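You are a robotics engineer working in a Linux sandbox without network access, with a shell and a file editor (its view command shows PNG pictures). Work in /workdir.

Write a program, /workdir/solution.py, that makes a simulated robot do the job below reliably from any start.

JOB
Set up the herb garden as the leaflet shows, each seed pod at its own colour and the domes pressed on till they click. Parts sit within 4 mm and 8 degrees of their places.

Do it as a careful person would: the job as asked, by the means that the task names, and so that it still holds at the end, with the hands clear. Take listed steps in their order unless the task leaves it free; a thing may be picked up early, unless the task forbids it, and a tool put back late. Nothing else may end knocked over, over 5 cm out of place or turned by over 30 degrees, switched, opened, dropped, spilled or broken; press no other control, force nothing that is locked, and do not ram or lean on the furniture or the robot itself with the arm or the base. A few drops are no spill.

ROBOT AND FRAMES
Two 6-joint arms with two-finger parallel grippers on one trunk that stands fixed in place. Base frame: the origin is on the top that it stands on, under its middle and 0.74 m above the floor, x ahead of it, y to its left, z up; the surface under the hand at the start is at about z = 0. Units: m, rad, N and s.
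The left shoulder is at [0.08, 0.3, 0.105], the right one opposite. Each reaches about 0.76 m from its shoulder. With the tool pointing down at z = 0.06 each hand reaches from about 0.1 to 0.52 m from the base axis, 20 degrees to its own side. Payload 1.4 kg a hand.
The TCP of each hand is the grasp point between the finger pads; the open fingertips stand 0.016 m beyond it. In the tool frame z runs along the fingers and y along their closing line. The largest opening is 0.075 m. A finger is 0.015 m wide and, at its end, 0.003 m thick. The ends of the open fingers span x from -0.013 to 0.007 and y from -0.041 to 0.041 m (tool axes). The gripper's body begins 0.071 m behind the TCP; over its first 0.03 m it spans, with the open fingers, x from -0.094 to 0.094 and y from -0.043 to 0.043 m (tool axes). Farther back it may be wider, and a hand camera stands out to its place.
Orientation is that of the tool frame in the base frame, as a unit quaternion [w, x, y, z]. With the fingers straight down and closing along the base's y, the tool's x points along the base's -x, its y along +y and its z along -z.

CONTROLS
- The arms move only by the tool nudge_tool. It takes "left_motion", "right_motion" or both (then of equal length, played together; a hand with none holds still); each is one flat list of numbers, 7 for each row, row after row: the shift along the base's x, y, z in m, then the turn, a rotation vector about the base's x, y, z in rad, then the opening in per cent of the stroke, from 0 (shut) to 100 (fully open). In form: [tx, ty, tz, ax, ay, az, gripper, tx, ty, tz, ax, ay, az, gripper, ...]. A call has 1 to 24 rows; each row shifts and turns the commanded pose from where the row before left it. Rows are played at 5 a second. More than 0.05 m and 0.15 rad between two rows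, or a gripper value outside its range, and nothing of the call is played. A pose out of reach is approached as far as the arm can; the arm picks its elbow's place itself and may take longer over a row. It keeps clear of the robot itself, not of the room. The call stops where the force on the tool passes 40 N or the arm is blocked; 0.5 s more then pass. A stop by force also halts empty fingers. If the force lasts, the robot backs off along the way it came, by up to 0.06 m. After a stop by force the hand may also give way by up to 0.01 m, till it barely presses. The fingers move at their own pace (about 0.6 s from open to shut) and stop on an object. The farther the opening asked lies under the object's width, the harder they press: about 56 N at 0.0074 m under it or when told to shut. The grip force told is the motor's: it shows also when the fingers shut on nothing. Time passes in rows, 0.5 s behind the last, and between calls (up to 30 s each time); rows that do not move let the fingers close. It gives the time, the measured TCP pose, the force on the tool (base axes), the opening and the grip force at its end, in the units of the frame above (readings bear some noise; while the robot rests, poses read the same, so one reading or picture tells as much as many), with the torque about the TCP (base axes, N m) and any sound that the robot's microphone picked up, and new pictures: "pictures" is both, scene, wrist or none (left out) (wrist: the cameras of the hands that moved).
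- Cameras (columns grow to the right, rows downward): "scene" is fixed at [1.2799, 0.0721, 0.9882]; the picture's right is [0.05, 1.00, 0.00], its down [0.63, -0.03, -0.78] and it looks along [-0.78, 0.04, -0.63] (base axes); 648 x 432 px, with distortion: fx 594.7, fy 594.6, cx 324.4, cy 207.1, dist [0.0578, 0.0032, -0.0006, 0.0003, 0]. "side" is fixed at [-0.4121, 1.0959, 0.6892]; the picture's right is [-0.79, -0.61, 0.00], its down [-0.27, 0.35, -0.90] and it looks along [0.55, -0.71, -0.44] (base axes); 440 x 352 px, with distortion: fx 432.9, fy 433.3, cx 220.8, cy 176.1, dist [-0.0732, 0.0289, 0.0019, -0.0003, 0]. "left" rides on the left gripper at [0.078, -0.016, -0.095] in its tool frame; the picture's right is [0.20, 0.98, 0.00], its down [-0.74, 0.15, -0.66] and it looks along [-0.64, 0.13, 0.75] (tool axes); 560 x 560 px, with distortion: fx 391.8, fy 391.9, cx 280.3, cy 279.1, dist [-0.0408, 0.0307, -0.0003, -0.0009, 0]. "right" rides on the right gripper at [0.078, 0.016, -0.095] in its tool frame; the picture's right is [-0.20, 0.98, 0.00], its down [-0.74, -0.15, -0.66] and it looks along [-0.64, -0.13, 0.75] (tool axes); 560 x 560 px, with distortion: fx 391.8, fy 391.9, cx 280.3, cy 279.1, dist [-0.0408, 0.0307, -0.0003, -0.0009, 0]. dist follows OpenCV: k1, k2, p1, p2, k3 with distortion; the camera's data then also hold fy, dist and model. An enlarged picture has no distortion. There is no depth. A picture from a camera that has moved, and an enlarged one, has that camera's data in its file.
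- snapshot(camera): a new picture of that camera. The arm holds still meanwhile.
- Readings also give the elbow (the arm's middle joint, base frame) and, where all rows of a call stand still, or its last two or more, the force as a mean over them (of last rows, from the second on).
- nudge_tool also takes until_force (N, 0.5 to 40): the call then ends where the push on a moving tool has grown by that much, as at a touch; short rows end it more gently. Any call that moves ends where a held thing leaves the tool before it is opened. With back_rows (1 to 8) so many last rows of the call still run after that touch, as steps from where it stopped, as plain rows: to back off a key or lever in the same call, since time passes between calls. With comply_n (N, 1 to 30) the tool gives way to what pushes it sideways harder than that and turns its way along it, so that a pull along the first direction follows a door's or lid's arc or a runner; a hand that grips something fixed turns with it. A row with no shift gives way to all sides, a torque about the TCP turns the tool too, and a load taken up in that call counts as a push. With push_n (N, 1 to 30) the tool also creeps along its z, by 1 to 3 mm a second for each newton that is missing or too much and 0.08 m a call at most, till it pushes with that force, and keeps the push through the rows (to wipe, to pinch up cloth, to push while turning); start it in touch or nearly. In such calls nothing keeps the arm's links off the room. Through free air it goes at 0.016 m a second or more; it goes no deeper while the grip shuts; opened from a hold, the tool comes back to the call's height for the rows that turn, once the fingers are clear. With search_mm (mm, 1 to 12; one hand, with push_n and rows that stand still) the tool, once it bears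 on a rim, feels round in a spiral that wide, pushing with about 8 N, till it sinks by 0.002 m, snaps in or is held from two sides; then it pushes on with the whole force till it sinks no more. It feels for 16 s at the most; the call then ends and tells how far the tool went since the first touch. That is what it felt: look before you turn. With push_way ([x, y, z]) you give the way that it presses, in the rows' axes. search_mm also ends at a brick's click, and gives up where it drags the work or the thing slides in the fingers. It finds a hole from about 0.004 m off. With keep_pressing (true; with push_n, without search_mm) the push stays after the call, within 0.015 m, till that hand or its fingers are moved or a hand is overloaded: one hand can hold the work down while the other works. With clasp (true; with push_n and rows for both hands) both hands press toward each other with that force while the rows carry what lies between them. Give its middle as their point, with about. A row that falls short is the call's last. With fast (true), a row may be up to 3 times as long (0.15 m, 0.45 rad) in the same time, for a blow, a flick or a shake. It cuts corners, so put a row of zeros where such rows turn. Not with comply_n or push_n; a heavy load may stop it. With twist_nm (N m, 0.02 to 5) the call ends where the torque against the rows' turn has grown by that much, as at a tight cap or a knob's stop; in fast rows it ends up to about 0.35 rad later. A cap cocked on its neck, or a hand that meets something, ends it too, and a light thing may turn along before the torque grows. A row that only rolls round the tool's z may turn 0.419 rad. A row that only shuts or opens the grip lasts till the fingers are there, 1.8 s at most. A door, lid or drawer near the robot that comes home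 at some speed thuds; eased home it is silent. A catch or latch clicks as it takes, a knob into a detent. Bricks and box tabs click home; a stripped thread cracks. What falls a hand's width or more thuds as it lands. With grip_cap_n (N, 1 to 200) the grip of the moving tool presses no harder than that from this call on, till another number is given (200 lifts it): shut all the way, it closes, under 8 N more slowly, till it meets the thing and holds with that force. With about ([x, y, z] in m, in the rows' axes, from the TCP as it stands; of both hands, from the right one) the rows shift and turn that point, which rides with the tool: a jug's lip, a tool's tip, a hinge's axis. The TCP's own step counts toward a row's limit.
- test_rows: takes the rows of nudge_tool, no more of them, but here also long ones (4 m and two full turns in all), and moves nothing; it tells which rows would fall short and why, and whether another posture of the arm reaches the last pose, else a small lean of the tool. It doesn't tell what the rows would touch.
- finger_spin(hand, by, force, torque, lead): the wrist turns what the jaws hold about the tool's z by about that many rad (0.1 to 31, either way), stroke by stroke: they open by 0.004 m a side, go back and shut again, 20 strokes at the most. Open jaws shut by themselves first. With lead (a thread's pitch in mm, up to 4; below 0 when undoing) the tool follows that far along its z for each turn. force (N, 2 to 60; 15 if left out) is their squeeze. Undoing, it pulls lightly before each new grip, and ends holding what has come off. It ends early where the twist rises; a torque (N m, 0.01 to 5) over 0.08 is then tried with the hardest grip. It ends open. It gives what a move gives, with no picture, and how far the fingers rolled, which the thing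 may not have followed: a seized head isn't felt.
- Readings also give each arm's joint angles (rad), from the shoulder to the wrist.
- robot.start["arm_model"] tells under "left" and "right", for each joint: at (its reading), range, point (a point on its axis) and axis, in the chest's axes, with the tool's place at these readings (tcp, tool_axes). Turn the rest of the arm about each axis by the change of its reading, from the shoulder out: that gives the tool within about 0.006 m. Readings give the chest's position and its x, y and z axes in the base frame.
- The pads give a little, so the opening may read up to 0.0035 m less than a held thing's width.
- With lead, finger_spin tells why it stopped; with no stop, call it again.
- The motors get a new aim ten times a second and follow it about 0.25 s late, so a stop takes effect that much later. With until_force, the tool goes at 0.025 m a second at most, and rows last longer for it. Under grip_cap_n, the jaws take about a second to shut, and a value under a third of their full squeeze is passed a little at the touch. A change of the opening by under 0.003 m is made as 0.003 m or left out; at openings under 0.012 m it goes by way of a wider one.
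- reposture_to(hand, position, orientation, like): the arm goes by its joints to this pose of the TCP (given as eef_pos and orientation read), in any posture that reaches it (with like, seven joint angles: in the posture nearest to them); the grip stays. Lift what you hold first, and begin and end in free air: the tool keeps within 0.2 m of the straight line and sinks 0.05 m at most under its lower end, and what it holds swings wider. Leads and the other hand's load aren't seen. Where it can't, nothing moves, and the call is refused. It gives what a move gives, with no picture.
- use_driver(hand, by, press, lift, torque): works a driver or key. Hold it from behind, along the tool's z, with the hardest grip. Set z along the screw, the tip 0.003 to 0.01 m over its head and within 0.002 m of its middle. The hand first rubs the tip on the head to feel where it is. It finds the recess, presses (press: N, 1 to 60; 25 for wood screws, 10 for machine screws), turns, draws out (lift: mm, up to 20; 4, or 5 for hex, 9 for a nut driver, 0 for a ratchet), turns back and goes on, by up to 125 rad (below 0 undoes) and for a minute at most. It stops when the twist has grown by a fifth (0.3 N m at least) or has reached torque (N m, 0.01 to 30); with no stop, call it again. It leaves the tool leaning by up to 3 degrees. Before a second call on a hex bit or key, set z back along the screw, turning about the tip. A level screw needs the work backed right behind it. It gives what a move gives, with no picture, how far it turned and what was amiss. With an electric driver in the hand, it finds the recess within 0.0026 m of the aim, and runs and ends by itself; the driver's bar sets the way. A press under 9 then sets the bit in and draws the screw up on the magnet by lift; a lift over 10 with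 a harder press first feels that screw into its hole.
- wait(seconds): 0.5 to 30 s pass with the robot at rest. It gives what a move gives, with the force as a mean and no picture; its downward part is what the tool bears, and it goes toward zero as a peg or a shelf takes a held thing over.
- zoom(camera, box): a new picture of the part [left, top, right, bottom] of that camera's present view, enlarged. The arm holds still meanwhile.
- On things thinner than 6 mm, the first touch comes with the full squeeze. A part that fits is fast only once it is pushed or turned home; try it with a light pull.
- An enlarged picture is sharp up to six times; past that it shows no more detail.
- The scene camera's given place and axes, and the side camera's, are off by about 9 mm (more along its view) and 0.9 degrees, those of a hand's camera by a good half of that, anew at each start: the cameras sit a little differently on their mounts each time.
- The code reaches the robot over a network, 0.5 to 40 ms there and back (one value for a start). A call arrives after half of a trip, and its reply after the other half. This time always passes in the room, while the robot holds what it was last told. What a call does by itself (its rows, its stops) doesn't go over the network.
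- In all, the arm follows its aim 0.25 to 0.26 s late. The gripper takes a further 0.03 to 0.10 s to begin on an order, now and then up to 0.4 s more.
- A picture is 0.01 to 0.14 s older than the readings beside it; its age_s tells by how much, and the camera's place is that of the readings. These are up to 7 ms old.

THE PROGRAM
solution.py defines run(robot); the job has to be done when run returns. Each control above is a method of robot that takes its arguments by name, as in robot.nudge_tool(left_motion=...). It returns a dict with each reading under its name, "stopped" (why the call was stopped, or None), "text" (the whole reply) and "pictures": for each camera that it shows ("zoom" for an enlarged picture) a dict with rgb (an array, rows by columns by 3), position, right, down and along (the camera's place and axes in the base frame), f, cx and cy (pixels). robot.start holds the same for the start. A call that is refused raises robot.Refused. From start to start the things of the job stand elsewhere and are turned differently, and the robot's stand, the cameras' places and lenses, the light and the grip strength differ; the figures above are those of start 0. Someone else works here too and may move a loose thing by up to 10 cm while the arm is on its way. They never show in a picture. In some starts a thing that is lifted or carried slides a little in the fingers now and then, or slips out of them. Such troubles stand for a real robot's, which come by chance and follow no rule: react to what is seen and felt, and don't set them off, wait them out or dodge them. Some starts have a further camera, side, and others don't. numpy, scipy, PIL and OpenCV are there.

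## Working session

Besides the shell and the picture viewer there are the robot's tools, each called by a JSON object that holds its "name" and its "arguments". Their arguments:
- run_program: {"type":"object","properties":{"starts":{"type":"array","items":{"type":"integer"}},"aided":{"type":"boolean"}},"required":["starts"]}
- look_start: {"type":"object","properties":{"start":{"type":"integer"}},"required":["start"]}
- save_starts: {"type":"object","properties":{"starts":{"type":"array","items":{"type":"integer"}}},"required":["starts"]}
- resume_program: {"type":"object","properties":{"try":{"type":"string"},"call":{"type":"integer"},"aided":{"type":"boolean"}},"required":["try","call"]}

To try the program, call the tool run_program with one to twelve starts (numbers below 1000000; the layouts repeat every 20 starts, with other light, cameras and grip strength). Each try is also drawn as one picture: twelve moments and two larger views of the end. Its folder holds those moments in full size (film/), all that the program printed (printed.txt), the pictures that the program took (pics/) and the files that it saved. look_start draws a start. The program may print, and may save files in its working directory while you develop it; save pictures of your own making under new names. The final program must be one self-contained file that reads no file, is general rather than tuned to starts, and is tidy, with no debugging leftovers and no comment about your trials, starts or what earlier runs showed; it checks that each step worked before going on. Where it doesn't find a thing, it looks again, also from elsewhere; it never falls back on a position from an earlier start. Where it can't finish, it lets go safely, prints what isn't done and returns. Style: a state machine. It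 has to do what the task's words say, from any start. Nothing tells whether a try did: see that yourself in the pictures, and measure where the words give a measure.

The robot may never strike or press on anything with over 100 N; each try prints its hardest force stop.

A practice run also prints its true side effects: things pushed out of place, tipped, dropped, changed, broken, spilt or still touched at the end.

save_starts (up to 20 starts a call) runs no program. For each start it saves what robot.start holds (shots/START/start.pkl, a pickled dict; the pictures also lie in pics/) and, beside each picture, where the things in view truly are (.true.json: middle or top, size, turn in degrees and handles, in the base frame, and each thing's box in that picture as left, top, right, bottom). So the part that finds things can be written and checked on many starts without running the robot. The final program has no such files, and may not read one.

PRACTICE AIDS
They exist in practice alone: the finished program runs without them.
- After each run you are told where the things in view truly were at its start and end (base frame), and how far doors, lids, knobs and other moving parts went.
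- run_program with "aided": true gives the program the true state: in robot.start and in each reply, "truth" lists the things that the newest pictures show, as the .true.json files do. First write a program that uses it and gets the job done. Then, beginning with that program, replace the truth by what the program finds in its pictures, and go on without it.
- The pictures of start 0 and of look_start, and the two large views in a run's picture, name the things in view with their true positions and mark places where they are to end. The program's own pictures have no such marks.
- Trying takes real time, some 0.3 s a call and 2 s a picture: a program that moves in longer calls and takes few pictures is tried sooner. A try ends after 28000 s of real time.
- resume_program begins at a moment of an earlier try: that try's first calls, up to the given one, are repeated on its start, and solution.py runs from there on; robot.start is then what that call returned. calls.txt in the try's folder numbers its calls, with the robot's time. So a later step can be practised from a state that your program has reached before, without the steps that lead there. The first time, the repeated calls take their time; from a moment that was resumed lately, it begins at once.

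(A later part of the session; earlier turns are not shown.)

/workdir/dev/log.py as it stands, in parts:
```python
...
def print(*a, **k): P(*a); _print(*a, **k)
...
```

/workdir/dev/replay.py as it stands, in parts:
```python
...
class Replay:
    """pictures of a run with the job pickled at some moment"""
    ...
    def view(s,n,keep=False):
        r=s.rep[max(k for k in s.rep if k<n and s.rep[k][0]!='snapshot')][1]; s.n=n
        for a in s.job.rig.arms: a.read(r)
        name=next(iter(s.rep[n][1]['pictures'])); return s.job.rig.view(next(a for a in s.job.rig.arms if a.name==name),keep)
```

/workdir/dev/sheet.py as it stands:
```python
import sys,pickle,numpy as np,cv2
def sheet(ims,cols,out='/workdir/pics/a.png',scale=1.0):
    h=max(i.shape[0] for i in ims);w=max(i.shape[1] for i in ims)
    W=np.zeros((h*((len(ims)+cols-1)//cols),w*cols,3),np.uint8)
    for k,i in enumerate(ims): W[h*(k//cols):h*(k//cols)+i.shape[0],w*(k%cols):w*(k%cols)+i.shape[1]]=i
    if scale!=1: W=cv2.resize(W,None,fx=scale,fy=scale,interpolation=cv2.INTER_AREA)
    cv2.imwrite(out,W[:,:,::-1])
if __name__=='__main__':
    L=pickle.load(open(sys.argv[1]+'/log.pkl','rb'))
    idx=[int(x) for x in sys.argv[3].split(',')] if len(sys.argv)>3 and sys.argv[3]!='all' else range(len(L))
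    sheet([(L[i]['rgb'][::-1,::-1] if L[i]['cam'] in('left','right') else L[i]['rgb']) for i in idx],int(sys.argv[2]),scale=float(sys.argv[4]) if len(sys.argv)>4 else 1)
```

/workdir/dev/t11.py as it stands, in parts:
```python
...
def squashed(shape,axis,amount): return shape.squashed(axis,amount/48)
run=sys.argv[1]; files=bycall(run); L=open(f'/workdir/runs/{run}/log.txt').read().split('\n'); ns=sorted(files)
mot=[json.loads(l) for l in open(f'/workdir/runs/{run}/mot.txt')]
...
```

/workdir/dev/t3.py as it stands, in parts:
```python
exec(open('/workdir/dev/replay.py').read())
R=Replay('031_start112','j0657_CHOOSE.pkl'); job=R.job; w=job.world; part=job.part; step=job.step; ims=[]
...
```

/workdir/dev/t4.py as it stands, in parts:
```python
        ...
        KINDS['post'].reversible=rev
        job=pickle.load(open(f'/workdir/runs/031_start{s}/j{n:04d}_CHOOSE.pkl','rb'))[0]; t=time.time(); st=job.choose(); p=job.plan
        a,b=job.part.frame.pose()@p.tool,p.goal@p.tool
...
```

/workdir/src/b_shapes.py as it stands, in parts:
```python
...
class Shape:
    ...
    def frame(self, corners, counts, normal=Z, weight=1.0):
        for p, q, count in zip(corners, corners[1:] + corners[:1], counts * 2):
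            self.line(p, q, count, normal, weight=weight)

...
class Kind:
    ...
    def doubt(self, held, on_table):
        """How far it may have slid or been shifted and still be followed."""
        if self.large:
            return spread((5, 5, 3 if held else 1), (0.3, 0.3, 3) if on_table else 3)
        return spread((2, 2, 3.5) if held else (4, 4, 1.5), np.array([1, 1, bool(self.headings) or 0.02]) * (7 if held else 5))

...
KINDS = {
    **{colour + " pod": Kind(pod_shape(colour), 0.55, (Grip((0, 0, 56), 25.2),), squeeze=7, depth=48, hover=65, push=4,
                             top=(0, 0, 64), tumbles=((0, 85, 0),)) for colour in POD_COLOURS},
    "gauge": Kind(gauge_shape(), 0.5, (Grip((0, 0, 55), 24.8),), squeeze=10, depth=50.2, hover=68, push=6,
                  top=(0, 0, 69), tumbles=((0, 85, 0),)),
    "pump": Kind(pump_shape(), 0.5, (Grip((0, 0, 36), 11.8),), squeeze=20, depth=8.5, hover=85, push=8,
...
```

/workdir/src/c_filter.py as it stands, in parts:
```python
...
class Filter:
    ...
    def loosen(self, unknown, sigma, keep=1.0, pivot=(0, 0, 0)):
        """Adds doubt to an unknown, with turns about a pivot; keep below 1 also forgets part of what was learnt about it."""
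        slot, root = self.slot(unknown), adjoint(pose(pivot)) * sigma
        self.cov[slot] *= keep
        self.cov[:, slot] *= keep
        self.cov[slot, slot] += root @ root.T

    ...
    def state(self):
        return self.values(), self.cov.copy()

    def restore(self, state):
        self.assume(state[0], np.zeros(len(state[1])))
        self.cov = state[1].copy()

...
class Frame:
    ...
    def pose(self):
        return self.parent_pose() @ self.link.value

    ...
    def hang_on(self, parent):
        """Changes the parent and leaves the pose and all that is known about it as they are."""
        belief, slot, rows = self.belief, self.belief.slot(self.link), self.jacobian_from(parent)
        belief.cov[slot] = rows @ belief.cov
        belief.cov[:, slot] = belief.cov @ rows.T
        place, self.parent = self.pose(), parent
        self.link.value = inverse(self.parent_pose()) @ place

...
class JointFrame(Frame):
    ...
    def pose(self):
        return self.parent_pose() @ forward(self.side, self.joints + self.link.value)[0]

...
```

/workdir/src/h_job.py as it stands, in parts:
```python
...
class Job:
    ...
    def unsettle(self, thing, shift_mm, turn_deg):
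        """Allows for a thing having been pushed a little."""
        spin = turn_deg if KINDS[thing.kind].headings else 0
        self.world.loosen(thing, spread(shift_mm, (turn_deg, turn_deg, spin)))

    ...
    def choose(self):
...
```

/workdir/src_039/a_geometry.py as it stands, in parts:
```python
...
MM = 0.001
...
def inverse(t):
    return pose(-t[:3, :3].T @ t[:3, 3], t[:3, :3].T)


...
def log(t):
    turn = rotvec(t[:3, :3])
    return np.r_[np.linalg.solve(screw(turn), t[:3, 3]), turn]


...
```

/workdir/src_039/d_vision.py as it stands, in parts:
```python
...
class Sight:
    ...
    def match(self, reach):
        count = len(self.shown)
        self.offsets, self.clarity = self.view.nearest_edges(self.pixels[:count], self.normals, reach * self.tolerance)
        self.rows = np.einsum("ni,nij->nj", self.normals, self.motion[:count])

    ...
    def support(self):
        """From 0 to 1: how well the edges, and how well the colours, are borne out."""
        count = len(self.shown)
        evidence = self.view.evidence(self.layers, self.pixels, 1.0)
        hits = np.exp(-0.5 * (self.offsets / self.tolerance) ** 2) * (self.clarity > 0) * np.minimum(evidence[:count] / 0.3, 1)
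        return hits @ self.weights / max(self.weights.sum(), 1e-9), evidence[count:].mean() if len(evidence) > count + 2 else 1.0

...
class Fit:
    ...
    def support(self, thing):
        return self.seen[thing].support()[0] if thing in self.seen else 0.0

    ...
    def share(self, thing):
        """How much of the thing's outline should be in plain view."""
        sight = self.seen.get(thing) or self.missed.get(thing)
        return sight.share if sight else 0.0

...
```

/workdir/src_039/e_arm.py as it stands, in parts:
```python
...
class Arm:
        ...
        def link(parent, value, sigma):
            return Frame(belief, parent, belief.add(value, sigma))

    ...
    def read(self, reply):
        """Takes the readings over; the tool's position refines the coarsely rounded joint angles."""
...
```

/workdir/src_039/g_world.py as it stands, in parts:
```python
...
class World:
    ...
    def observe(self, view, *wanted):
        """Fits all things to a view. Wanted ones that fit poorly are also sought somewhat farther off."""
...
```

```bash
cd /workdir; cat dev/log.py; cat dev/hook.py | head -60
```

```text
# ===== logging wrapper =====
import json
_cfg = CFG
def _hm(T): return np.r_[T[:3, 3] * 1e3, rotvec(T[:3, :3]) / DEG]
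def _rep(fit, wanted=()):
    return ' '.join(f"{'' if g is fit.seen else '!'}{t.kind.split()[0]}:{s.support()[0]*100:.0f}/{s.share*10:.0f}{'' if s.support()[1] > .3 else 'c%.0f' % (s.support()[1]*100)}" for g in (fit.seen, fit.missed) for t, s in g.items() if t in wanted or not wanted)
def _draw(fit):
    im = fit.view.rgb.copy()
    for group, c in ((fit.seen, (0, 255, 0)), (fit.missed, (255, 0, 0))):
        for s in group.values():
            for u, n in zip(s.pixels, s.normals):
                t = n[::-1] * [1, -1] * 1.2; cv2.line(im, tuple(((u - t) * 16).round().astype(int)), tuple(((u + t) * 16).round().astype(int)), c, 1, cv2.LINE_AA, 4)
    return im[::-1, ::-1] if im.shape[0] == im.shape[1] else im
_out = open('log.txt', 'w', buffering=1)
_print = print; _rec = open('replies.pkl', 'wb')
def P(*a): _print(' '.join(' '.join(map(str, a)).split()), file=_out)
def print(*a, **k): P(*a); _print(*a, **k)
class Spy2(Spy):
    def __getattr__(s, name):
        def call(**kw):
            try: r = getattr(s.r, name)(**kw)
            except s.Refused as e: P('REFUSED', name, e); raise
            s.n += 1
            if r.get('truth'): s.__dict__['truth'] = r['truth']
            pickle.dump((s.n, name, {**r, 'pictures': {k: {**v, 'rgb': None} for k, v in (r.get('pictures') or {}).items()}}), _rec); _rec.flush()
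            extra = [l for l in r['text'].split('\n') if l and not l.startswith(('left_', 'right_', 'time', 'chest')) and 'joints allow' not in l and 'stops so far' not in l]
            if name not in ('snapshot', 'zoom'):
                opts = {k: v for k, v in kw.items() if not k.endswith('motion')}
                a = 'left' if 'left_motion' in kw else 'right'
                if extra or r['stopped'] or opts: P('#%d' % s.n, ' '.join(f'{k[:6]}={v}' for k, v in opts.items() if k != 'push_way'), ('!! ' if extra else '') + ' '.join(extra)[:160], 'F', np.array(r[a + '_wrist_force']).round().astype(int), 'w %.1f g %.0f' % (r[a + '_width'] * 1e3, r[a + '_grip_force']), 'z %.1f' % (r[a + '_eef_pos'][2] * 1e3))
            elif r.get('heard'): P('#%d' % s.n, '!! heard', r['heard'])
            return r
        return call
_observe = World.observe
def _obs(self, view, *wanted):
    fit = _observe(self, view, *wanted); j = _job[0]; n = self.rig.robot.n; msg = ''
    try:
        if j.part and j.part in self.things and j.plan and j.step and j.step.base and wanted:
            hand = inverse(j.arm.hand.pose()) @ j.part.frame.pose() @ j.plan.tool
            seat = inverse(j.target()) @ j.part.frame.pose()
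            msg = 'hand ' + str(_hm(hand)) + (' seat ' + str(_hm(seat)) if np.hypot(*seat[:2, 3]) < .03 else '')
    except Exception as e: msg = repr(e)
    P('@%d' % n, _rep(fit, wanted), msg)
    if _cfg.get('draw'): cv2.imwrite(f'o{n:04d}.jpg', _draw(fit)[:, :, ::-1], [cv2.IMWRITE_JPEG_QUALITY, 85])
    return fit
World.observe = _obs
_adopt = World.adopt
def _ad(self, thing, parent, local, first, views, resting=None):
    r = _adopt(self, thing, parent, local, first, views, resting)
    if r and _job[0].steps[0].part:
        P('adopt', thing.kind, 'scan' if resting else 'hint', _hm(thing.frame.pose()).round())
        if _cfg.get('draw'):
            st = self.belief.state(); cv2.imwrite(f'a{self.rig.robot.n:04d}_{thing.kind[:4]}.jpg', _draw(self.fit(first, [thing]))[:, :, ::-1]); self.belief.restore(st)
    return r
World.adopt = _ad
_settle = Rig.settle
def _set(self, arm, tool, onward, point, tolerance):
    F = Rig.follow; ms = []
    def f(s, *a, **k):
        r = F(s, *a, **k); ms.append(np.linalg.norm(np.cross(apply(arm.hand.pose(), point) - apply(tool, point), onward)) * 1e3); return r
    Rig.follow = f
    try: _settle(self, arm, tool, onward, point, tolerance)
    finally: Rig.follow = F; P('settle', np.array(ms))
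Rig.settle = _set
_send = Rig.send; _mot = open('mot.txt', 'w', buffering=1)
def _sd(self, arm, commands, **o):
    q0, c0 = arm.joints, arm.command
    try: return _send(self, arm, commands, **o)
    finally: _print(json.dumps(dict(n=self.robot.n, arm=arm.name, by=' '.join(sys._getframe(k).f_code.co_name for k in (3, 4)), o=list(o), q0=q0.round(5).tolist(), c0=c0.round(5).tolist(), c=np.round(commands, 5).tolist(), q=arm.joints.round(5).tolist(), way=arm.way.tolist(), F=arm.force.tolist(), held=arm.held and arm.held.kind, stop=bool(self.reply['stopped']))), file=_mot)
Rig.send = _sd
_job = [None]
def run(robot):
    if _cfg.get('load'):
        if isinstance(_cfg['load'], dict): _cfg['load'] = _cfg['load'][min(_cfg['load'], key=lambda t: abs(t - robot.start['time']))]
        job, state, n = pickle.load(open(_cfg['load'], 'rb')); job.rig.robot = Spy2(robot, n); state = State[state]
        for a, b in zip(job.steps, leaflet()): a.seat = b.seat
        for t in job.world.everything: t.shape = KINDS[t.kind].shape
        for a in job.rig.arms: q = a.joints; a.read(robot.start); a.command = a.command + a.joints - q
    else:
        job, state = Job(Spy2(robot)), State.SURVEY
    if _cfg.get('only'): job.steps = [s for s in job.steps if s.kind in _cfg['only']]
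    _job[0] = job; t0 = time.time()
    if 'extra' in globals() and extra(job): return
    while state is not State.DONE:
        n = job.rig.robot.n
        P(f"{state.name} n={n} t={job.rig.reply['time']:.0f} {job.step.kind if state is not State.CHOOSE else ''}", f'!! {type(job.trouble).__name__} {[a.kind for a in job.trouble.args if isinstance(a, Thing)]}' if state is State.RECOVER else '')
        if state.name in _cfg.get('save', ('CHOOSE',)):
            tr, job.trouble = job.trouble, job.trouble and type(job.trouble)(*job.trouble.args)
            pickle.dump((job, state.name, n), open(f'j{n:04d}_{state.name}.pkl', 'wb'))
        if _cfg.get('stop') and state is State.CHOOSE and sum(s.part is not None for s in job.steps) >= _cfg['stop']: state = State.FINISH
        if _cfg.get('limit') and job.step.setbacks >= _cfg['limit'] and not job.arm.held: state = State.FINISH
        before = state; state = job.advance(state)
        if before is State.SURVEY: P(' | '.join(f"{t.kind} {np.r_[t.frame.pose()[:3, 3] * 1e3, heading(t.frame.pose()) / DEG].round().astype(int)}" for t in job.world.things))
        if state is State.REACH:
            a, b = job.part.frame.pose() @ job.plan.tool, job.plan.goal @ job.plan.tool
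            P(f"plan {job.arm.name} {'' if job.base else 'STAGE'} cost {job.plan.cost:.1f} tilt {np.arccos(-a[2,2])/DEG:.0f} az {np.arctan2(-a[1,0],-a[0,0])/DEG:.0f}>{np.arctan2(-b[1,0],-b[0,0])/DEG:.0f} {job.plan.grip.point} from {(job.part.frame.pose()[:3,3]*1e3).round()}")
    P('labels', job.world.label_votes.round().astype(int).tolist())
    P('real', round(time.time() - t0))


# ===== development hooks =====
import pickle, sys, types, time, os
np.set_printoptions(precision=1, suppress=True, linewidth=190)
U6 = np.array([1e3] * 3 + [57.3] * 3)
_m = sys.modules['sol'] = types.ModuleType('sol')
for _k, _v in list(globals().items()):
    if isinstance(_v, type) and _v.__module__ == Rig.__module__ and _k != 'Rig':
        setattr(_m, _k, _v); _v.__module__ = 'sol'
_m.Rig = Rig; Rig.__module__ = 'sol'
View.__getstate__ = lambda s: {**s.__dict__, 'maps': {}, 'tones': None, 'rgb': s.rgb if s.camera else s.rgb.shape}
def _setstate(s, d):
    s.__dict__.update(d); s.rgb = np.zeros(s.rgb, np.uint8) if isinstance(s.rgb, tuple) else s.rgb; View.__init__(s, dict(rgb=s.rgb, f=s.focal[0], fy=s.focal[1], cx=s.centre[0], cy=s.centre[1], dist=s.distortion), s.camera, getattr(s, 'balance', np.ones(3)), s.robot_solids)
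View.__setstate__ = _setstate
Rig.__getstate__ = lambda s: {**s.__dict__, 'robot': None, 'reply': {k: v for k, v in s.reply.items() if k != 'pictures'}}
class Spy:
    def __init__(s, robot, n=0): s.r, s.n, s.start, s.Refused = robot, n, robot.start, robot.Refused
    def __getattr__(s, name):
        def call(**kw):
            r = getattr(s.r, name)(**kw); s.n += 1
            if name not in ('snapshot', 'zoom'):
                extra = [l for l in r['text'].split('\n') if not l.startswith(('left_', 'right_', 'time', 'chest')) and 'joints allow' not in l]
                if extra or r['stopped']: print('   !!', s.n, r['stopped'], extra, {k: v for k, v in r.items() if not k.startswith(('left_', 'right_', 'time', 'chest', 'text', 'pictures', 'stopped', 'truth')) and 'joints allow' not in k})
            return r
        return call
```

```bash
cd /workdir; awk '/n=618/{p=1} p' runs/040_start215/log.txt | cut -c1-210 | head -150
```

```text
CHECK n=618 t=991 dome
CHOOSE n=618 t=991
plan right STAGE cost 3.2 tilt 25 az 1>1 (0, 0, 77) from [ 461. -233. 3.]
REACH n=618 t=991 post
@622 post:75/8 hand [ 0.1 1.1 42.4 0.2 0.4 0. ]
@624 post:74/3 hand [-1.8 2.1 -3. -0.3 -0.5 0. ]
settle [3.6 1.4 1.7 1.1]
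@629 post:74/3 hand [-0.3 0.3 -1.7 0.2 -0.2 -0. ]
GRASP n=629 t=1014 post
#631 grip_c=25 F [-1 1 0] w 23.6 g 20 z 99.1
@632 post:76/2 hand [-1. 0.2 -1.3 0.4 -0.6 -0.3]
@634 post:80/3 hand [-1.5 0.1 -1.1 0.2 -1. -0.4]
CARRY n=634 t=1018 post
ALIGN n=637 t=1027 post
@638 post:60/5 hand [-1.8 -0.1 -0.2 -0.2 -0.2 -0.9] seat [-1.2 -0.7 24. -0.2 0.7 0.6]
@640 post:59/4 hand [-1.5 -0.1 0.1 0. -0.6 -0.9] seat [ 1.9 0.9 16.3 0.2 -0.9 -0. ]
settle [ 7.4 14.1 14.4]
RECOVER n=643 t=1034 post !! Blocked []
FIND n=646 t=1038 post
@652 pink:94/5 pot:37/5 deck:71/1 dome:69/6 !tank:25/1
CARRY n=652 t=1054 post
ALIGN n=657 t=1069 post
@658 post:65/6 hand [-2.8 -0.7 -1.2 0.3 3.5 0.6] seat [-6.8 -0. 25.7 0.5 4.1 -1.6]
settle [1.6 0.9]
@661 post:67/6 hand [-5.1 -0.6 -2. 0.4 5.3 0.6] seat [-2.5 0.3 22.3 -0.2 2. 0.5]
settle [0.5]
@663 post:68/5 hand [-5.6 -0.7 -2.2 0.3 5.7 0.5] seat [-0.6 0.5 24.7 0.1 0.6 -0. ]
@665 post:53/6 hand [-5.5 -0.8 -2.5 0.7 5.8 0.7] seat [ 4.7 -0.2 18.2 0.1 -1.6 -0.4]
settle [ 8.9 12.9]
RECOVER n=667 t=1080 post !! Blocked []
FIND n=669 t=1084 post
@675 pink:96/5 gauge:39/5 pot:36/6 tank:57/1 deck:72/1 dome:76/8
CARRY n=675 t=1100 post
ALIGN n=679 t=1114 post
@680 post:62/6 hand [-4.4 -0.8 1.6 -0. 14.9 -0.2] seat [-13.3 -4.9 13.7 -1. 9.9 0.8]
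settle [1.6]
@682 post:54/5 hand [-4.7 -0.8 1.7 -0.6 15.2 -1.3] seat [ 0.3 -0. 21.9 -0.2 0.3 1.7]
settle [0.6]
@684 post:55/6 hand [-4.4 -0.8 2.2 -0.2 14.8 -0.7] seat [ 1. -0.2 21.8 -0.1 -0.3 -0.5]
@686 post:59/5 hand [-4.5 -0.8 2. -0.3 14.9 -0.9] seat [ 2.7 -0.1 11.9 0.1 -0.4 0.2]
settle [1.5 1.6 4.5 6.7]
@691 post:64/6 hand [-5. -1. 1.9 0.3 21.6 -0.5] seat [-3.4 -0.9 10.9 0.2 4.9 -1.2]
settle [2.1 5. 5.3 4.7]
@696 post:55/4 hand [-5.1 -0.1 0.9 5. 27.9 3.4] seat [-6.6 0.1 9. -1.1 5.3 -6.2]
settle [4.7 2.7]
@699 post:52/5 hand [-6.7 0.2 -1.2 2.8 30.5 1.6] seat [-3.2 2.5 7.7 0.8 2.6 2.3]
INSERT n=699 t=1139 post
#700 until_=12 F [ 2 0 11] w 23.6 g 21 z 107.0
#701 push_n=5 F [ 3 -2 8] w 23.6 g 21 z 107.1
RELEASE n=701 t=1144 post
CHECK n=705 t=1149 post
@706 post:35/5 hand [-28.5 5.7 37. 0.2 24.2 4.6] seat [-1.6 0.9 5.2 0.5 -0. 0.8]
CHOOSE n=706 t=1149
plan left cost 4.3 tilt 25 az 1>0 (0, 0, 77) from [230. -42. 21.]
REACH n=706 t=1149 post
@712 post:54/8 hand [ 33.1 -1.1 36.5 -1.4 -17.8 -2.1]
CHOOSE n=712 t=1165
plan right STAGE cost 3.4 tilt 35 az 104>44 (0, 0, 77) from [225. -43. 17.]
REACH n=712 t=1165 post
@718 !post:6/8 hand [-3. 0.4 34.4 0.1 -0.9 -0. ] seat [-19.8 -5.2 6.6 18.4 0.1 57.1]
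RECOVER n=718 t=1185 post !! Unseen ['post']
FIND n=720 t=1189 post
@723 purple:68/5c2 yellow:80/5c0 pink:85/5c25 gauge:74/6 pot:38/5c23 tank:60/8 deck:60/5c24 dome:46/6 dome:57/7 dome:32/6 dome:68/8 !green:62/5c15 !pot:30/4c6 !pot:33/5c6 !pot:41/4c1 !lamp:17/7
adopt post scan [ 337. -36. 20. -128. -5. 125.]
adopt post scan [201. -41. 18. 1. 88. 3.]
adopt post scan [192. -50. 29. 68. 69. 71.]
adopt post scan [337. -62. 22. 71. -68. -67.]
adopt post scan [247. 36. 87. -2. 127. 126.]
@726 post:62/6 hand [-64.8 -6. 191.8 -54. 82.6 -69. ]
confirm post True
CHOOSE n=726 t=1209
FIND n=726 t=1209 post
@730 yellow:84/5c0 pink:91/5 gauge:74/5 pot:44/3 pot:46/5 pot:39/6 tank:53/6 deck:59/2 dome:55/4 dome:51/7 dome:63/7 post:62/9
CHOOSE n=730 t=1217
FIND n=730 t=1217 post
@732 purple:71/2c3 yellow:87/5c0 pink:92/5 gauge:73/5 pot:46/4 pot:47/5 pot:43/6 tank:55/6 deck:60/3 dome:55/5 dome:50/7 dome:63/7 post:66/9
CHOOSE n=732 t=1220
FINISH n=732 t=1220 post
Not done: post, lamp
labels [[96, 0, 0, 0], [2, 189, 0, 2], [5, 0, 214, 0], [0, 3, 0, 208]]
real 1619
```

```bash
cd /workdir; python - <<'E'
import json, numpy as np
np.set_printoptions(precision=2, suppress=True, linewidth=200)
for l in open('runs/040_start215/mot.txt'):
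    d=json.loads(l)
    if 634<=d['n']<=646 or 662<=d['n']<=668 or 684<=d['n']<=703:
        print(d['n'], d['by'][:18].ljust(18), 'q', np.degrees(d['q']).round(1), 'c-q', np.degrees(np.array(d['c'][-1])-d['q']).round(1), 'F', np.round(d['F']))
E
python - <<'E'
import cv2, numpy as np
ims=[cv2.imread(f'/workdir/runs/040_start215/o{n:04d}.jpg') for n in (638,640,665,691,699,706)]
cv2.imwrite('/workdir/pics/a.png', np.vstack([np.hstack(ims[:3]),np.hstack(ims[3:])]))
E
```

```text
635 play follow        q [10.5 16.4 75.1 63.1 92.1  7.3] c-q [-0.1  0.6 -0.2 -0.  -0.   0. ] F [-6. -1. -4.]
636 play follow        q [ 62.4   1.   91.   74.4 109.2  58.2] c-q [-0.1 -0.7  1.1 -0.5  0.1  0.2] F [2. 3. 1.]
637 play follow        q [ 62.1  -0.1 102.4  63.8 109.1  58.1] c-q [-0.4 -0.7  0.8 -0.9 -0.6 -0.6] F [1. 5. 1.]
639 play follow        q [ 62.7  -0.7 105.1  60.9 110.   59. ] c-q [ 0.1 -0.4  2.1 -1.8  0.2  0.4] F [2. 3. 7.]
641 play follow        q [ 62.5  -0.9 105.9  59.4 110.5  58.6] c-q [-0.6  1.6  1.4 -0.5 -1.8 -0.3] F [-2.  0. 14.]
642 play follow        q [ 61.7  -0.9 106.3  58.  110.6  57.8] c-q [ 0.3  1.6  1.   0.9 -1.8  0.5] F [-2. -1. 15.]
643 play follow        q [ 62.1  -0.5 106.2  58.  111.   58.3] c-q [-0.1  1.2  1.1  0.9 -2.2 -0. ] F [-0.  1. 19.]
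644 play ease          q [ 61.9   0.2 105.   59.7 110.4  58.3] c-q [ 0.2 -0.7  1.2 -1.7  0.6 -0. ] F [ 0. -1.  6.]
645 play ease          q [ 61.9   0.7 104.1  61.4 109.2  58.5] c-q [-0.  -0.5  0.9 -1.7  1.2 -0.2] F [-0. -4.  0.]
646 play follow        q [ 62.    4.4  84.4  81.8 107.   58.7] c-q [-0.1 -0.4 -1.1 -2.1  2.2 -0.2] F [-1. -4. -3.]
662 play follow        q [ 65.5  -2.6 106.9  59.5 114.9  59.5] c-q [-0.3  0.8  1.  -0.9 -0.3 -0.6] F [-2. -1.  1.]
664 play follow        q [ 66.3  -3.3 109.8  56.2 116.8  59.7] c-q [-0.2  1.6  1.9 -1.5 -0.9  0.4] F [-0.  3. 10.]
666 play follow        q [ 65.7  -3.8 110.7  54.5 116.7  58.3] c-q [-0.2  1.9  1.4 -0.5 -1.9  0.5] F [-0.  3. 12.]
667 play follow        q [ 65.5  -3.8 111.2  53.5 117.1  58.3] c-q [ 0.1  1.9  0.9  0.5 -2.3  0.5] F [-1. -1. 16.]
668 play ease          q [ 65.6  -3.3 110.1  55.2 116.1  58.7] c-q [-0.1 -0.5  1.1 -1.7  1.  -0.4] F [ 0. -6.  1.]
685 play follow        q [ 70.9  -5.1 113.9  53.3 125.7  64.3] c-q [-0.1  1.3  1.2 -0.9 -0.8 -0.1] F [-1.  4.  6.]
687 play follow        q [ 71.1  -5.4 114.3  53.1 125.6  64.8] c-q [-0.3  1.6  0.9 -0.7 -0.6 -0.3] F [-1.  3.  8.]
688 play follow        q [ 71.3  -5.1 114.1  53.3 125.9  64.5] c-q [-0.4  1.3  1.1 -0.9 -0.9 -0.1] F [-3.  0.  9.]
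689 play follow        q [ 71.   -5.  114.2  53.  126.2  64.5] c-q [-0.2  1.2  0.9 -0.7 -1.2 -0. ] F [-3. -0.  9.]
690 play follow        q [ 71.1  -5.  114.7  52.4 126.9  65. ] c-q [-0.3  1.2  0.5 -0.  -1.9 -0.5] F [-1. -1. 12.]
692 play follow        q [ 75.   -6.2 117.9  49.4 132.4  66. ] c-q [-0.7  1.1  1.1 -0.8 -0.8 -0.4] F [-2. -1. 12.]
693 play follow        q [ 74.8  -6.1 118.3  48.7 133.3  66.3] c-q [-0.5  1.   0.7 -0.1 -1.7 -0.7] F [-2. -1. 11.]
694 play follow        q [ 74.1  -6.4 118.4  48.  132.2  65.7] c-q [ 0.2  1.3  0.6  0.5 -0.5 -0.1] F [-1. -2. 12.]
695 play follow        q [ 74.7  -5.9 118.3  48.4 133.   66.1] c-q [-0.4  0.8  0.7  0.1 -1.3 -0.5] F [-1. -2. 13.]
697 play follow        q [ 77.  -10.7 126.3  37.6 137.5  59.8] c-q [ 0.  -0.1  1.3 -0.9 -1.2 -1.6] F [ 0. -1. 12.]
698 play follow        q [ 76.6 -11.3 126.8  36.9 135.6  58. ] c-q [ 0.4  0.5  0.8 -0.2  0.6  0.3] F [ 1. -2. 10.]
700 play follow        q [ 78.6  -9.4 127.   37.  140.8  61.5] c-q [ 0.2  1.2  0.6  1.2 -0.5  1.1] F [ 2. -0. 11.]
701 play press         q [ 78.6  -9.4 127.   37.1 140.8  61.6] c-q [ 0.2  1.2  0.6  1.1 -0.5  1. ] F [ 3. -2.  8.]
702 play ease          q [ 78.6  -9.4 126.3  38.9 139.8  62.4] c-q [ 0.   0.   0.7 -1.8  1.  -0.8] F [ 2. -1.  4.]
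703 play open_to       q [ 78.6  -8.3 126.3  42.7 135.6  62.8] c-q [-0.  -1.1  0.  -3.8  4.2 -0.4] F [ 2. -0.  1.]
```

View /workdir/pics/a.png

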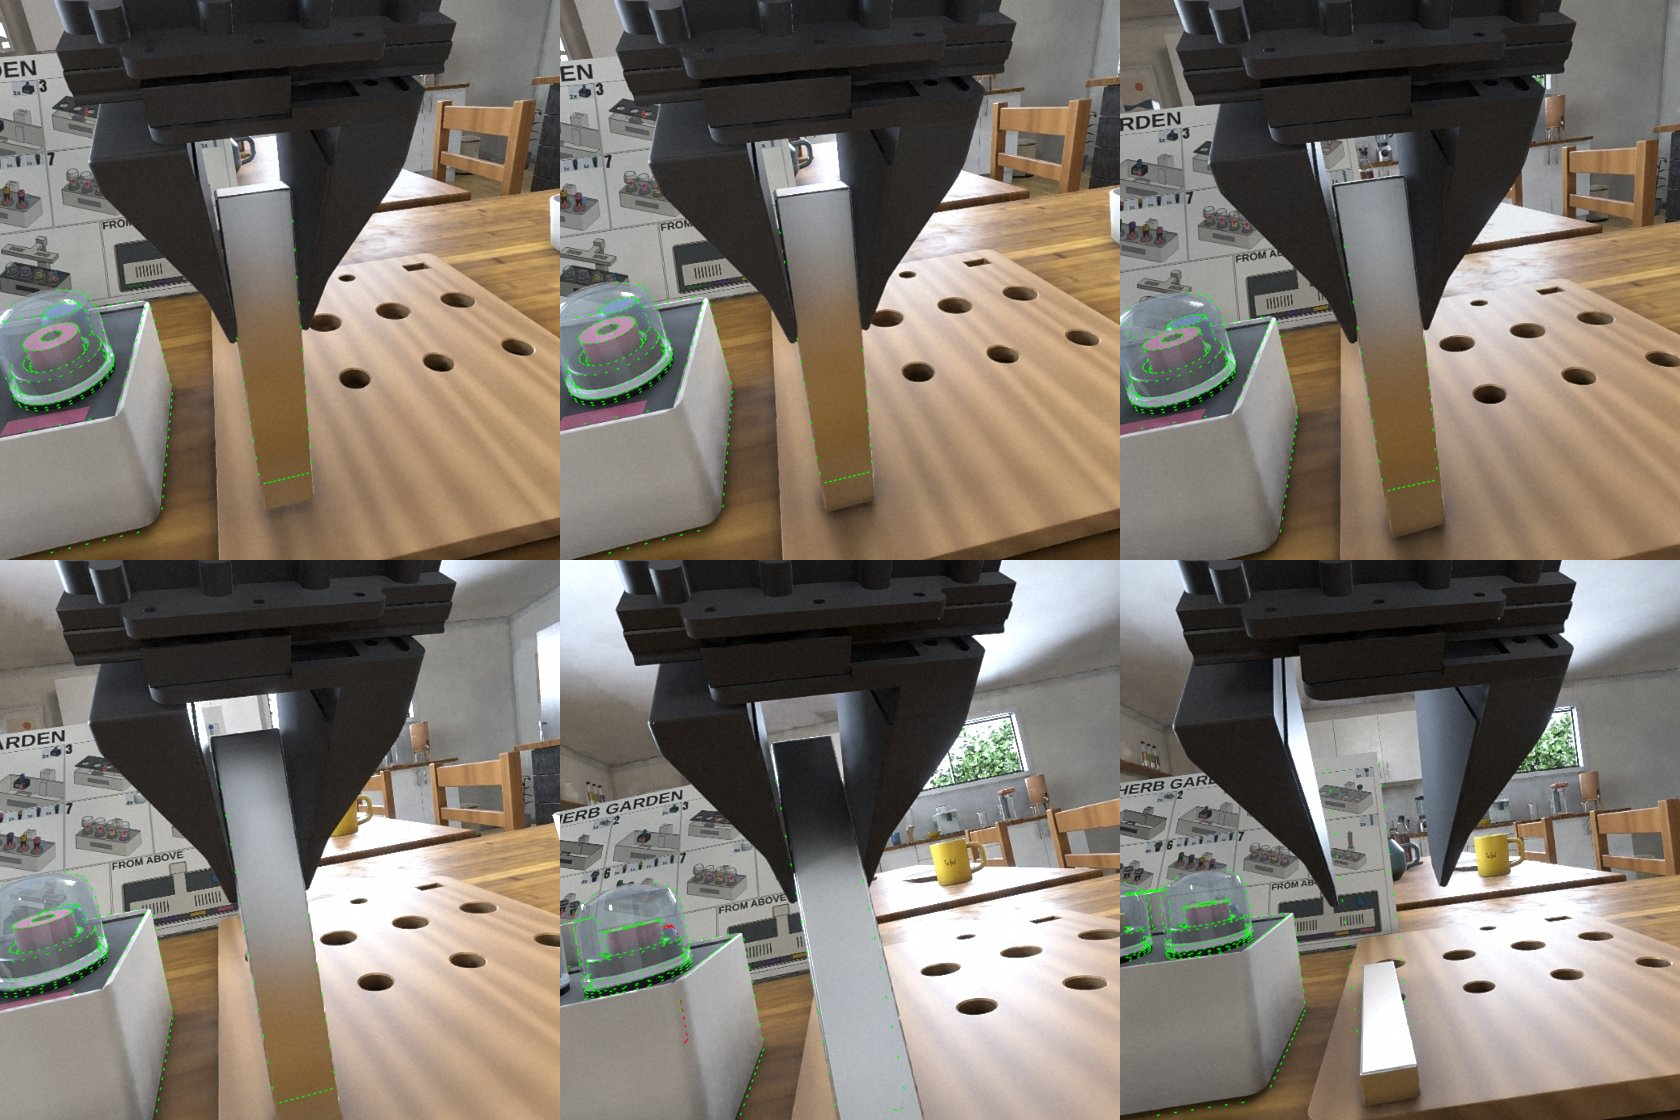

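```bash
cd /workdir; python - <<'E'
import cv2, numpy as np
ims=[cv2.imread(f'/workdir/runs/040_start215/o{n:04d}.jpg') for n in (622,629,632,634,638,712)]
cv2.imwrite('/workdir/pics/a.png', np.vstack([np.hstack(ims[:3]),np.hstack(ims[3:])]))
E
```

```text
(no output)
```

View /workdir/pics/a.png

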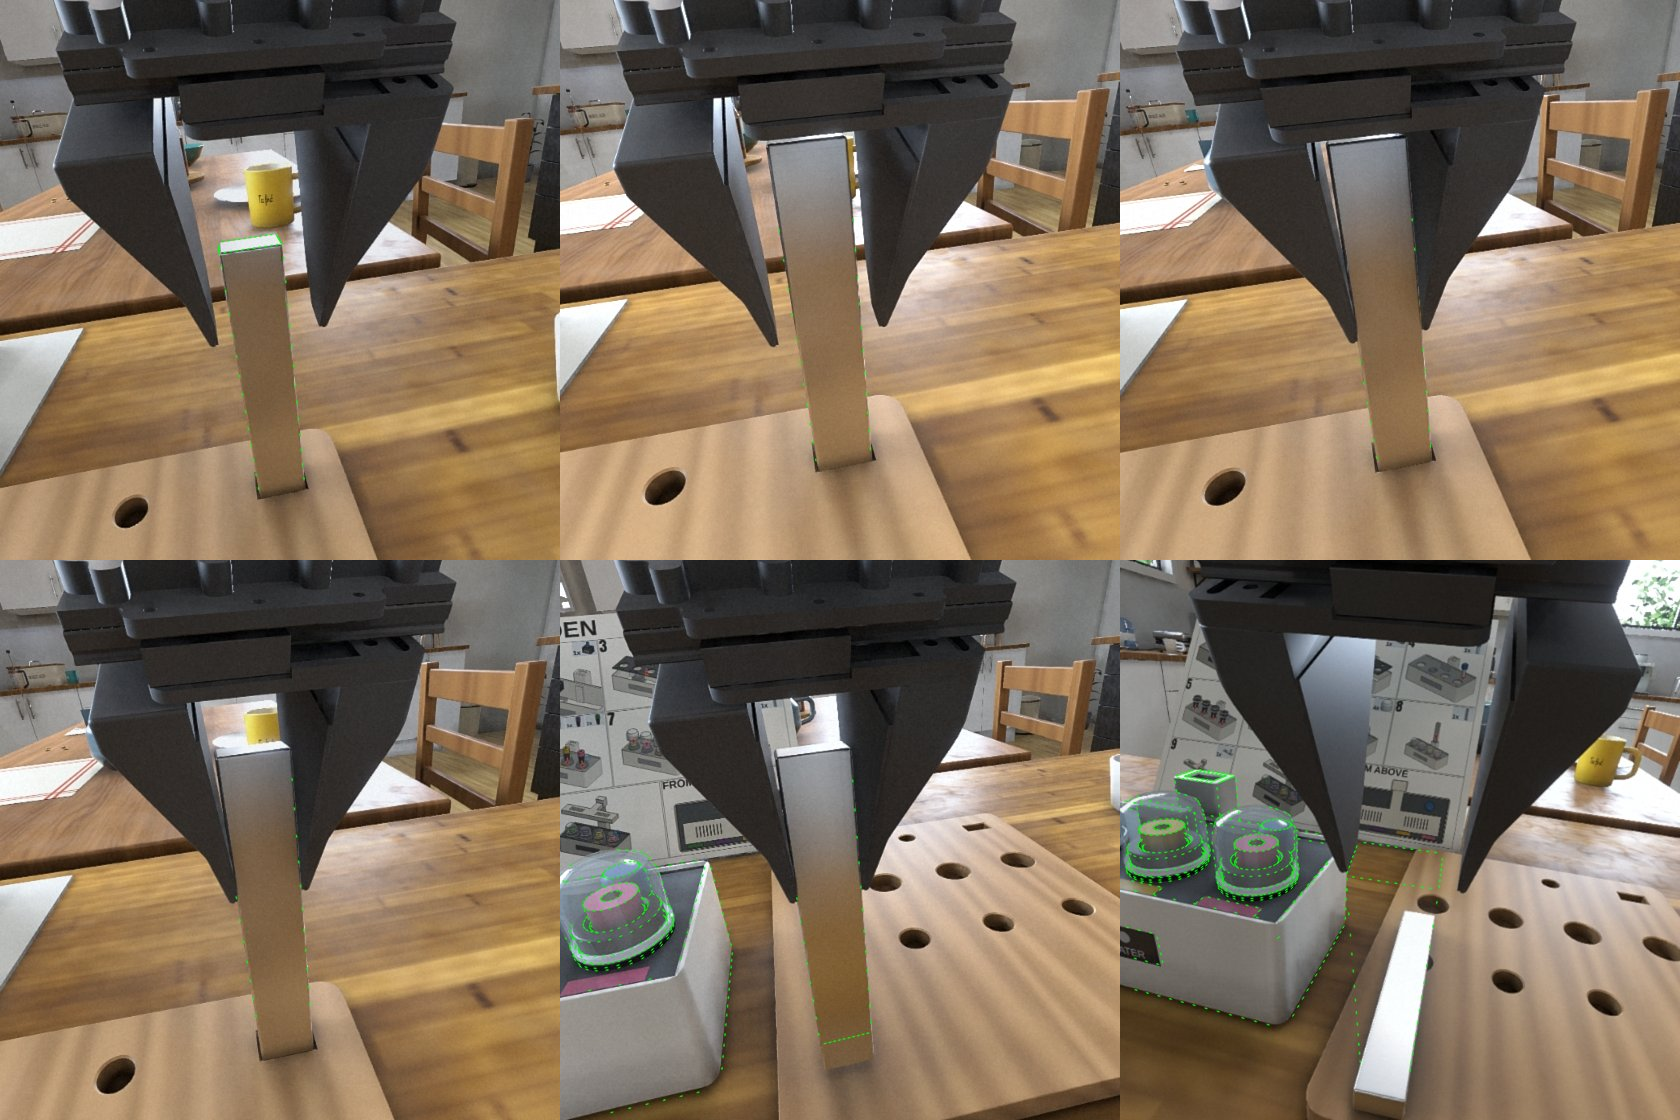

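```bash
cd /workdir; python - <<'E'
import json, numpy as np, glob, re
np.set_printoptions(precision=2, suppress=True, linewidth=200)
for l in open('runs/040_start215/mot.txt'):
    d=json.loads(l)
    if 630<=d['n']<=634:
        print(d['n'], d['by'][:18].ljust(18), 'q', np.degrees(d['q']).round(1), 'c-q', np.degrees(np.array(d['c'][-1])-d['q']).round(1), 'F', np.round(d['F']))
for f in sorted(glob.glob('runs/0[34]*/log.txt')):
    st=None; prev=None; out=[]
    for l in open(f):
        m=re.match(r'([A-Z_]+) n=(\d+) t=\d+ ?(.*)',l)
        if m:
            st=m[1]; kind=m[3]
            if st in('GRASP','CHOOSE'): prev=None
            if 'Slipped' in l: out.append(f'SLIP {kind.split()[0]}@{m[2]}')
            if st=='ALIGN': first=True
            continue
        m=re.match(r'@(\d+) (\S+).*?hand \[([^\]]*)\]',l)
        if m and st in('GRASP','ALIGN'):
            h=np.array(m[3].split(),float)
            if prev is not None and (np.linalg.norm(h[:3]-prev[:3])>3.5 or np.abs(h[3:]-prev[3:]).max()>5): out.append(f'{st[0]} {m[2]}@{m[1]} {(h-prev).round().astype(int).tolist()}')
            prev=h
    if out: print(f[5:17], ' | '.join(out)[:330])
E
```

```text
630 play open_to       q [10.3 14.8 94.9 44.3 91.9  7.3] c-q [-0.1  0.   0.   0.  -0.1 -0.1] F [-2.  0.  0.]
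631 play open_to       q [10.2 14.8 94.9 44.3 91.9  7.3] c-q [-0.   0.   0.   0.  -0.1 -0.1] F [-1.  1. -0.]
633 play follow        q [10.4 14.7 90.6 48.8 92.   7.3] c-q [-0.2 -1.1 -0.9  0.8 -0.1  0. ] F [ 0.  0. -2.]
031_start101 A tank:86/3@678 [1, 0, 2, 1, 6, -1]
031_start108 SLIP purple@318
031_start116 A tank:70/5@554 [1, 0, 5, 0, -1, 0]
034_start125 A lamp:33/5@753 [-5, 0, -8, -1, -2, 1] | A lamp:92/5@757 [6, 0, 7, 1, -10, -1]
034_start126 A tank:78/6@479 [-3, 1, 2, 1, 5, 0] | A tank:75/5@519 [-3, 1, 2, 4, 10, -1] | G tank:74/1@653 [-6, -1, -1, -4, 22, 0]
034_start131 A dome:84/9@559 [1, 0, -5, 0, -12, 0]
034_start132 A tank:79/3@89 [0, 0, 4, 0, 0, 0]
034_start133 A tank:75/2@528 [2, 0, 5, 0, 4, 0]
035_start143 A pump:83/9@54 [3, 0, 3, -2, -1, -2]
035_start147 A tank:78/3@577 [-4, 0, 3, 0, 9, 0] | A tank:69/8@798 [-2, 0, -6, 0, 2, 0]
035_start155 SLIP purple@305
039_start161 A dome:93/9@722 [3, 0, -5, -1, -16, 0] | A dome:86/9@848 [-2, 0, -6, 0, 6, 0] | A dome:89/9@1124 [-2, 0, -6, 0, 2, 0]
040_start206 A tank:73/1@478 [-13, 1, -6, 0, 47, -1]
040_start215 A post:62/6@680 [1, 0, 4, -1, 9, -1] | A post:64/6@691 [0, 0, 0, 1, 7, 0] | A post:55/4@696 [0, 1, -1, 5, 6, 4]
040_start219 A dome:61/9@622 [-7, -1, -7, 0, 29, 0]
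```

```bash
cd /workdir; ls dev; grep -l "replies.pkl" dev/*.py; cat dev/lib.py; ls runs/040_start215/pics | head -3; ls runs/040_start215/pics | wc -l; ls runs | wc -l; df -h . | tail -1
```

```text
Ws.pkl
col.py
cover.py
creep.py
crop.py
ctl1.py
ctl2.py
d1.py
domes.py
e1.py
e2.py
e3.py
e4.py
e5.py
ed.py
err.py
fing.pkl
fing.py
fit0.py
fit1.py
fit2.py
fit3.py
hook.py
k0.py
k1.py
kin.py
lampfit.py
lib.py
loads.py
log.py
mod0.py
mot0.py
mot1.py
ortho.py
p1.py
p2.py
par.json
pic.py
r1.py
raw.py
replay.py
sheet.py
show.py
sub.py
sum.py
sv.py
sv2.py
t.py
t10.py
t11.py
t12.py
t13.py
t14.py
t15.py
t16.py
t2.py
t3.py
t4.py
t5.py
t6.py
t7.py
t8.py
t9.py
tr8.py
tr9.py
views.pkl
vis0.py
wb.py
wid.py
x1.py
x10.py
x11.py
x12.py
x2.py
x3.py
x4.py
x5.py
x6.py
x7.py
x8.py
x9.py
dev/crop.py
dev/log.py
dev/replay.py
dev/wid.py
import sys,glob,pickle,json,time
sys.path.insert(0,'/workdir/dev')
from sheet import sheet
for _f in sorted(glob.glob('/workdir/src/*.py')): exec(compile(open(_f).read(),_f,'exec'))
exec(open('/workdir/dev/hook.py').read())
def drawfit(fit,scale=1,flip=None):
    im=cv2.resize(fit.view.rgb,None,fx=scale,fy=scale,interpolation=cv2.INTER_CUBIC)
    for group,c in((fit.seen,(0,255,0)),(fit.missed,(255,0,0))):
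        for s in group.values():
            for u,n in zip((s.pixels+.5)*scale-.5,s.normals):
                t=n[::-1]*[1,-1]*1.5; cv2.line(im,tuple(((u-t)*16).round().astype(int)),tuple(((u+t)*16).round().astype(int)),c,1,cv2.LINE_AA,4)
    return im[::-1,::-1] if (im.shape[0]==im.shape[1] if flip is None else flip) else im
def report(fit):
    return ' '.join(f"{'' if g is fit.seen else '!'}{t.kind.split()[0]}:{s.support()[0]:.2f}/{s.support()[1]:.1f}/{s.share:.1f}" for g in(fit.seen,fit.missed) for t,s in g.items())
def xyzh(T): return np.r_[T[:3,3]*1e3,heading(T)/DEG].round().astype(int)
class Fake:
    def __init__(s,start): s.start=pickle.load(open(f'/workdir/shots/{start}/start.pkl','rb'))
000_left.json
000_left.png
000_right.json
462
115
/dev/vda        252G   14G   68G  17% /
```

```bash
cd /workdir; cat dev/replay.py; cat dev/sub.py; cat dev/t14.py | head -30
```

```text
exec(open('/workdir/dev/lib.py').read())
from PIL import Image
class Replay:
    """pictures of a run with the job pickled at some moment"""
    def __init__(s, run, pkl):
        s.dir=f'/workdir/runs/{run}'; s.job,_,s.n=pickle.load(open(f'{s.dir}/{pkl}','rb')); s.rep={}
        for t in s.job.world.everything: t.shape=KINDS[t.kind].shape
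        f=open(s.dir+'/replies.pkl','rb')
        try:
            while True: n,name,r=pickle.load(f); s.rep[n]=(name,r)
        except Exception: pass
        files=sorted((p for p in glob.glob(s.dir+'/pics/*.png') if int(p.split('/')[-1].split('_')[0])>0),key=lambda p:int(p.split('/')[-1].split('_')[0]))
        s.files=dict(zip([n for n in s.rep if s.rep[n][0]=='snapshot'],files)); s.job.rig.robot=s; s.Refused=KeyError
    def snapshot(s,camera):
        r=s.rep[s.n][1]; p=dict(r['pictures'][camera]); p['rgb']=np.array(Image.open(s.files[s.n]).convert('RGB')); return {'pictures':{camera:p}}
    def view(s,n,keep=False):
        r=s.rep[max(k for k in s.rep if k<n and s.rep[k][0]!='snapshot')][1]; s.n=n
        for a in s.job.rig.arms: a.read(r)
        name=next(iter(s.rep[n][1]['pictures'])); return s.job.rig.view(next(a for a in s.job.rig.arms if a.name==name),keep)
def sub(f,a,b,n=1):
    f=f if '/' in f else next(p for p in __import__('glob').glob('/workdir/src/*.py') if p.split('/')[-1].startswith(f))
    s=open(f).read(); assert s.count(a)>=1,(f,a); assert n==0 or s.count(a)==1,('many',f,a); open(f,'w').write(s.replace(a,b))
def between(f,a,b,new):
    f=f if '/' in f else next(p for p in __import__('glob').glob('/workdir/src/*.py') if p.split('/')[-1].startswith(f))
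    s=open(f).read(); i=s.index(a); j=s.index(b,i+1) if b else len(s); open(f,'w').write(s[:i]+new+s[j:])
exec(open('/workdir/dev/lib.py').read())
import re
rows=[]
for d in sorted(glob.glob('/workdir/runs/03[145]_*')):
    log=open(d+'/log.txt').read(); mot=[json.loads(l) for l in open(d+'/mot.txt')]
    st=[(m[1],int(m[2]),m[3]) for m in re.finditer(r'^([A-Z_]+) n=(\d+) t=\d+ ?(.*)$',log,re.M)]
    for (s,n,k),(s2,n2,_) in zip(st,st[1:]):
        if s in('REACH','CARRY','PRESS'):
            first=min([int(x) for x in re.findall(r'^@(\d+)',log,re.M) if int(x)>n]+[n2+1])
            ms=[m for m in mot if n<m['n']<first and m['by']=='play follow']
            if not ms: continue
            m=ms[-1]; side=SIDES[m['arm']]; c=np.array(m['c'][-1])-np.array(m['way'])*FRICTION_LAG
            e=(forward(side,np.array(m['q']))[0]-forward(side,c)[0])[:3,3]*1e3
            rows.append((np.linalg.norm(e),s,os.path.basename(d),m['n'],k.strip(),e.round(),np.round(m['F'])))
rows.sort(key=lambda r:-r[0])
print(len(rows),np.percentile([r[0] for r in rows],[50,90,99]))
for r in rows[:14]: print(*r)
```

```bash
cd /workdir; cp -r src src_040; cat > dev/t17.py <<'E'
exec(open('/workdir/dev/replay.py').read())
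import re
SL=np.arange(0,31,5)*MM
def hyp(w,view,thing):
    before,out=w.belief.state(),[]
    for slide in SL:
        thing.frame.link.value=thing.frame.link.value@pose(-slide*Z)
        if slide: w.loosen(thing,KINDS[thing.kind].doubt(True,False))
        fit=w.fit(view,[thing]); z=(inverse(before[0][w.belief.unknowns.index(thing.frame.link)])@thing.frame.link.value)[2,3]
        out.append((fit.share(thing),fit.support(thing),z*1e3)); w.belief.restore(before)
    return out
for run in sys.argv[1:]:
    log=open(f'/workdir/runs/{run}/log.txt').read().split('\n'); st=None; R=None
    for l in log:
        m=re.match(r'([A-Z_]+) n=(\d+) t=\d+ ?(.*)',l)
        if m:
            st,n,kind=m[1],int(m[2]),m[3].strip()
            if st=='REACH' and kind=='post':
                R=Replay(run,f'j{n:04d}_CHOOSE.pkl'); j=R.job; j.choose(); w=j.world; print(run,n)
            elif st in('RELEASE','RECOVER','INSERT'): R=None
            elif R and st=='GRASP': j.part.frame.hang_on(j.arm.hand); j.unsettle(j.part,1.5,1.5)
            elif R and st=='ALIGN': j.unsettle(j.part,.8,1.5)
        m=re.match(r'@(\d+)',l)
        if m and R:
            v=R.view(int(m[1]))
            if st!='REACH':
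                o=hyp(w,v,j.part); print('  ',st[0],m[1],' '.join(f'{100*a*(b-.4):.0f}({b*100:.0f}|{z:.0f})' for a,b,z in o))
            w.observe(v,j.part)
E
python dev/t17.py 040_start215 040_start200 040_start206 040_start210 2>&1 | cut -c1-150
```

```text
040_start215 618
Traceback (most recent call last):
  File "/workdir/dev/t17.py", line 25, in <module>
    v=R.view(int(m[1]))
  File "<string>", line 18, in view
  File "/workdir/src/e_arm.py", line 71, in read
    self.hand.link.value = exp(keep * log(self.hand.link.value))
                                      ~~~^^^^^^^^^^^^^^^^^^^^^^
TypeError: 'list' object is not callable
```

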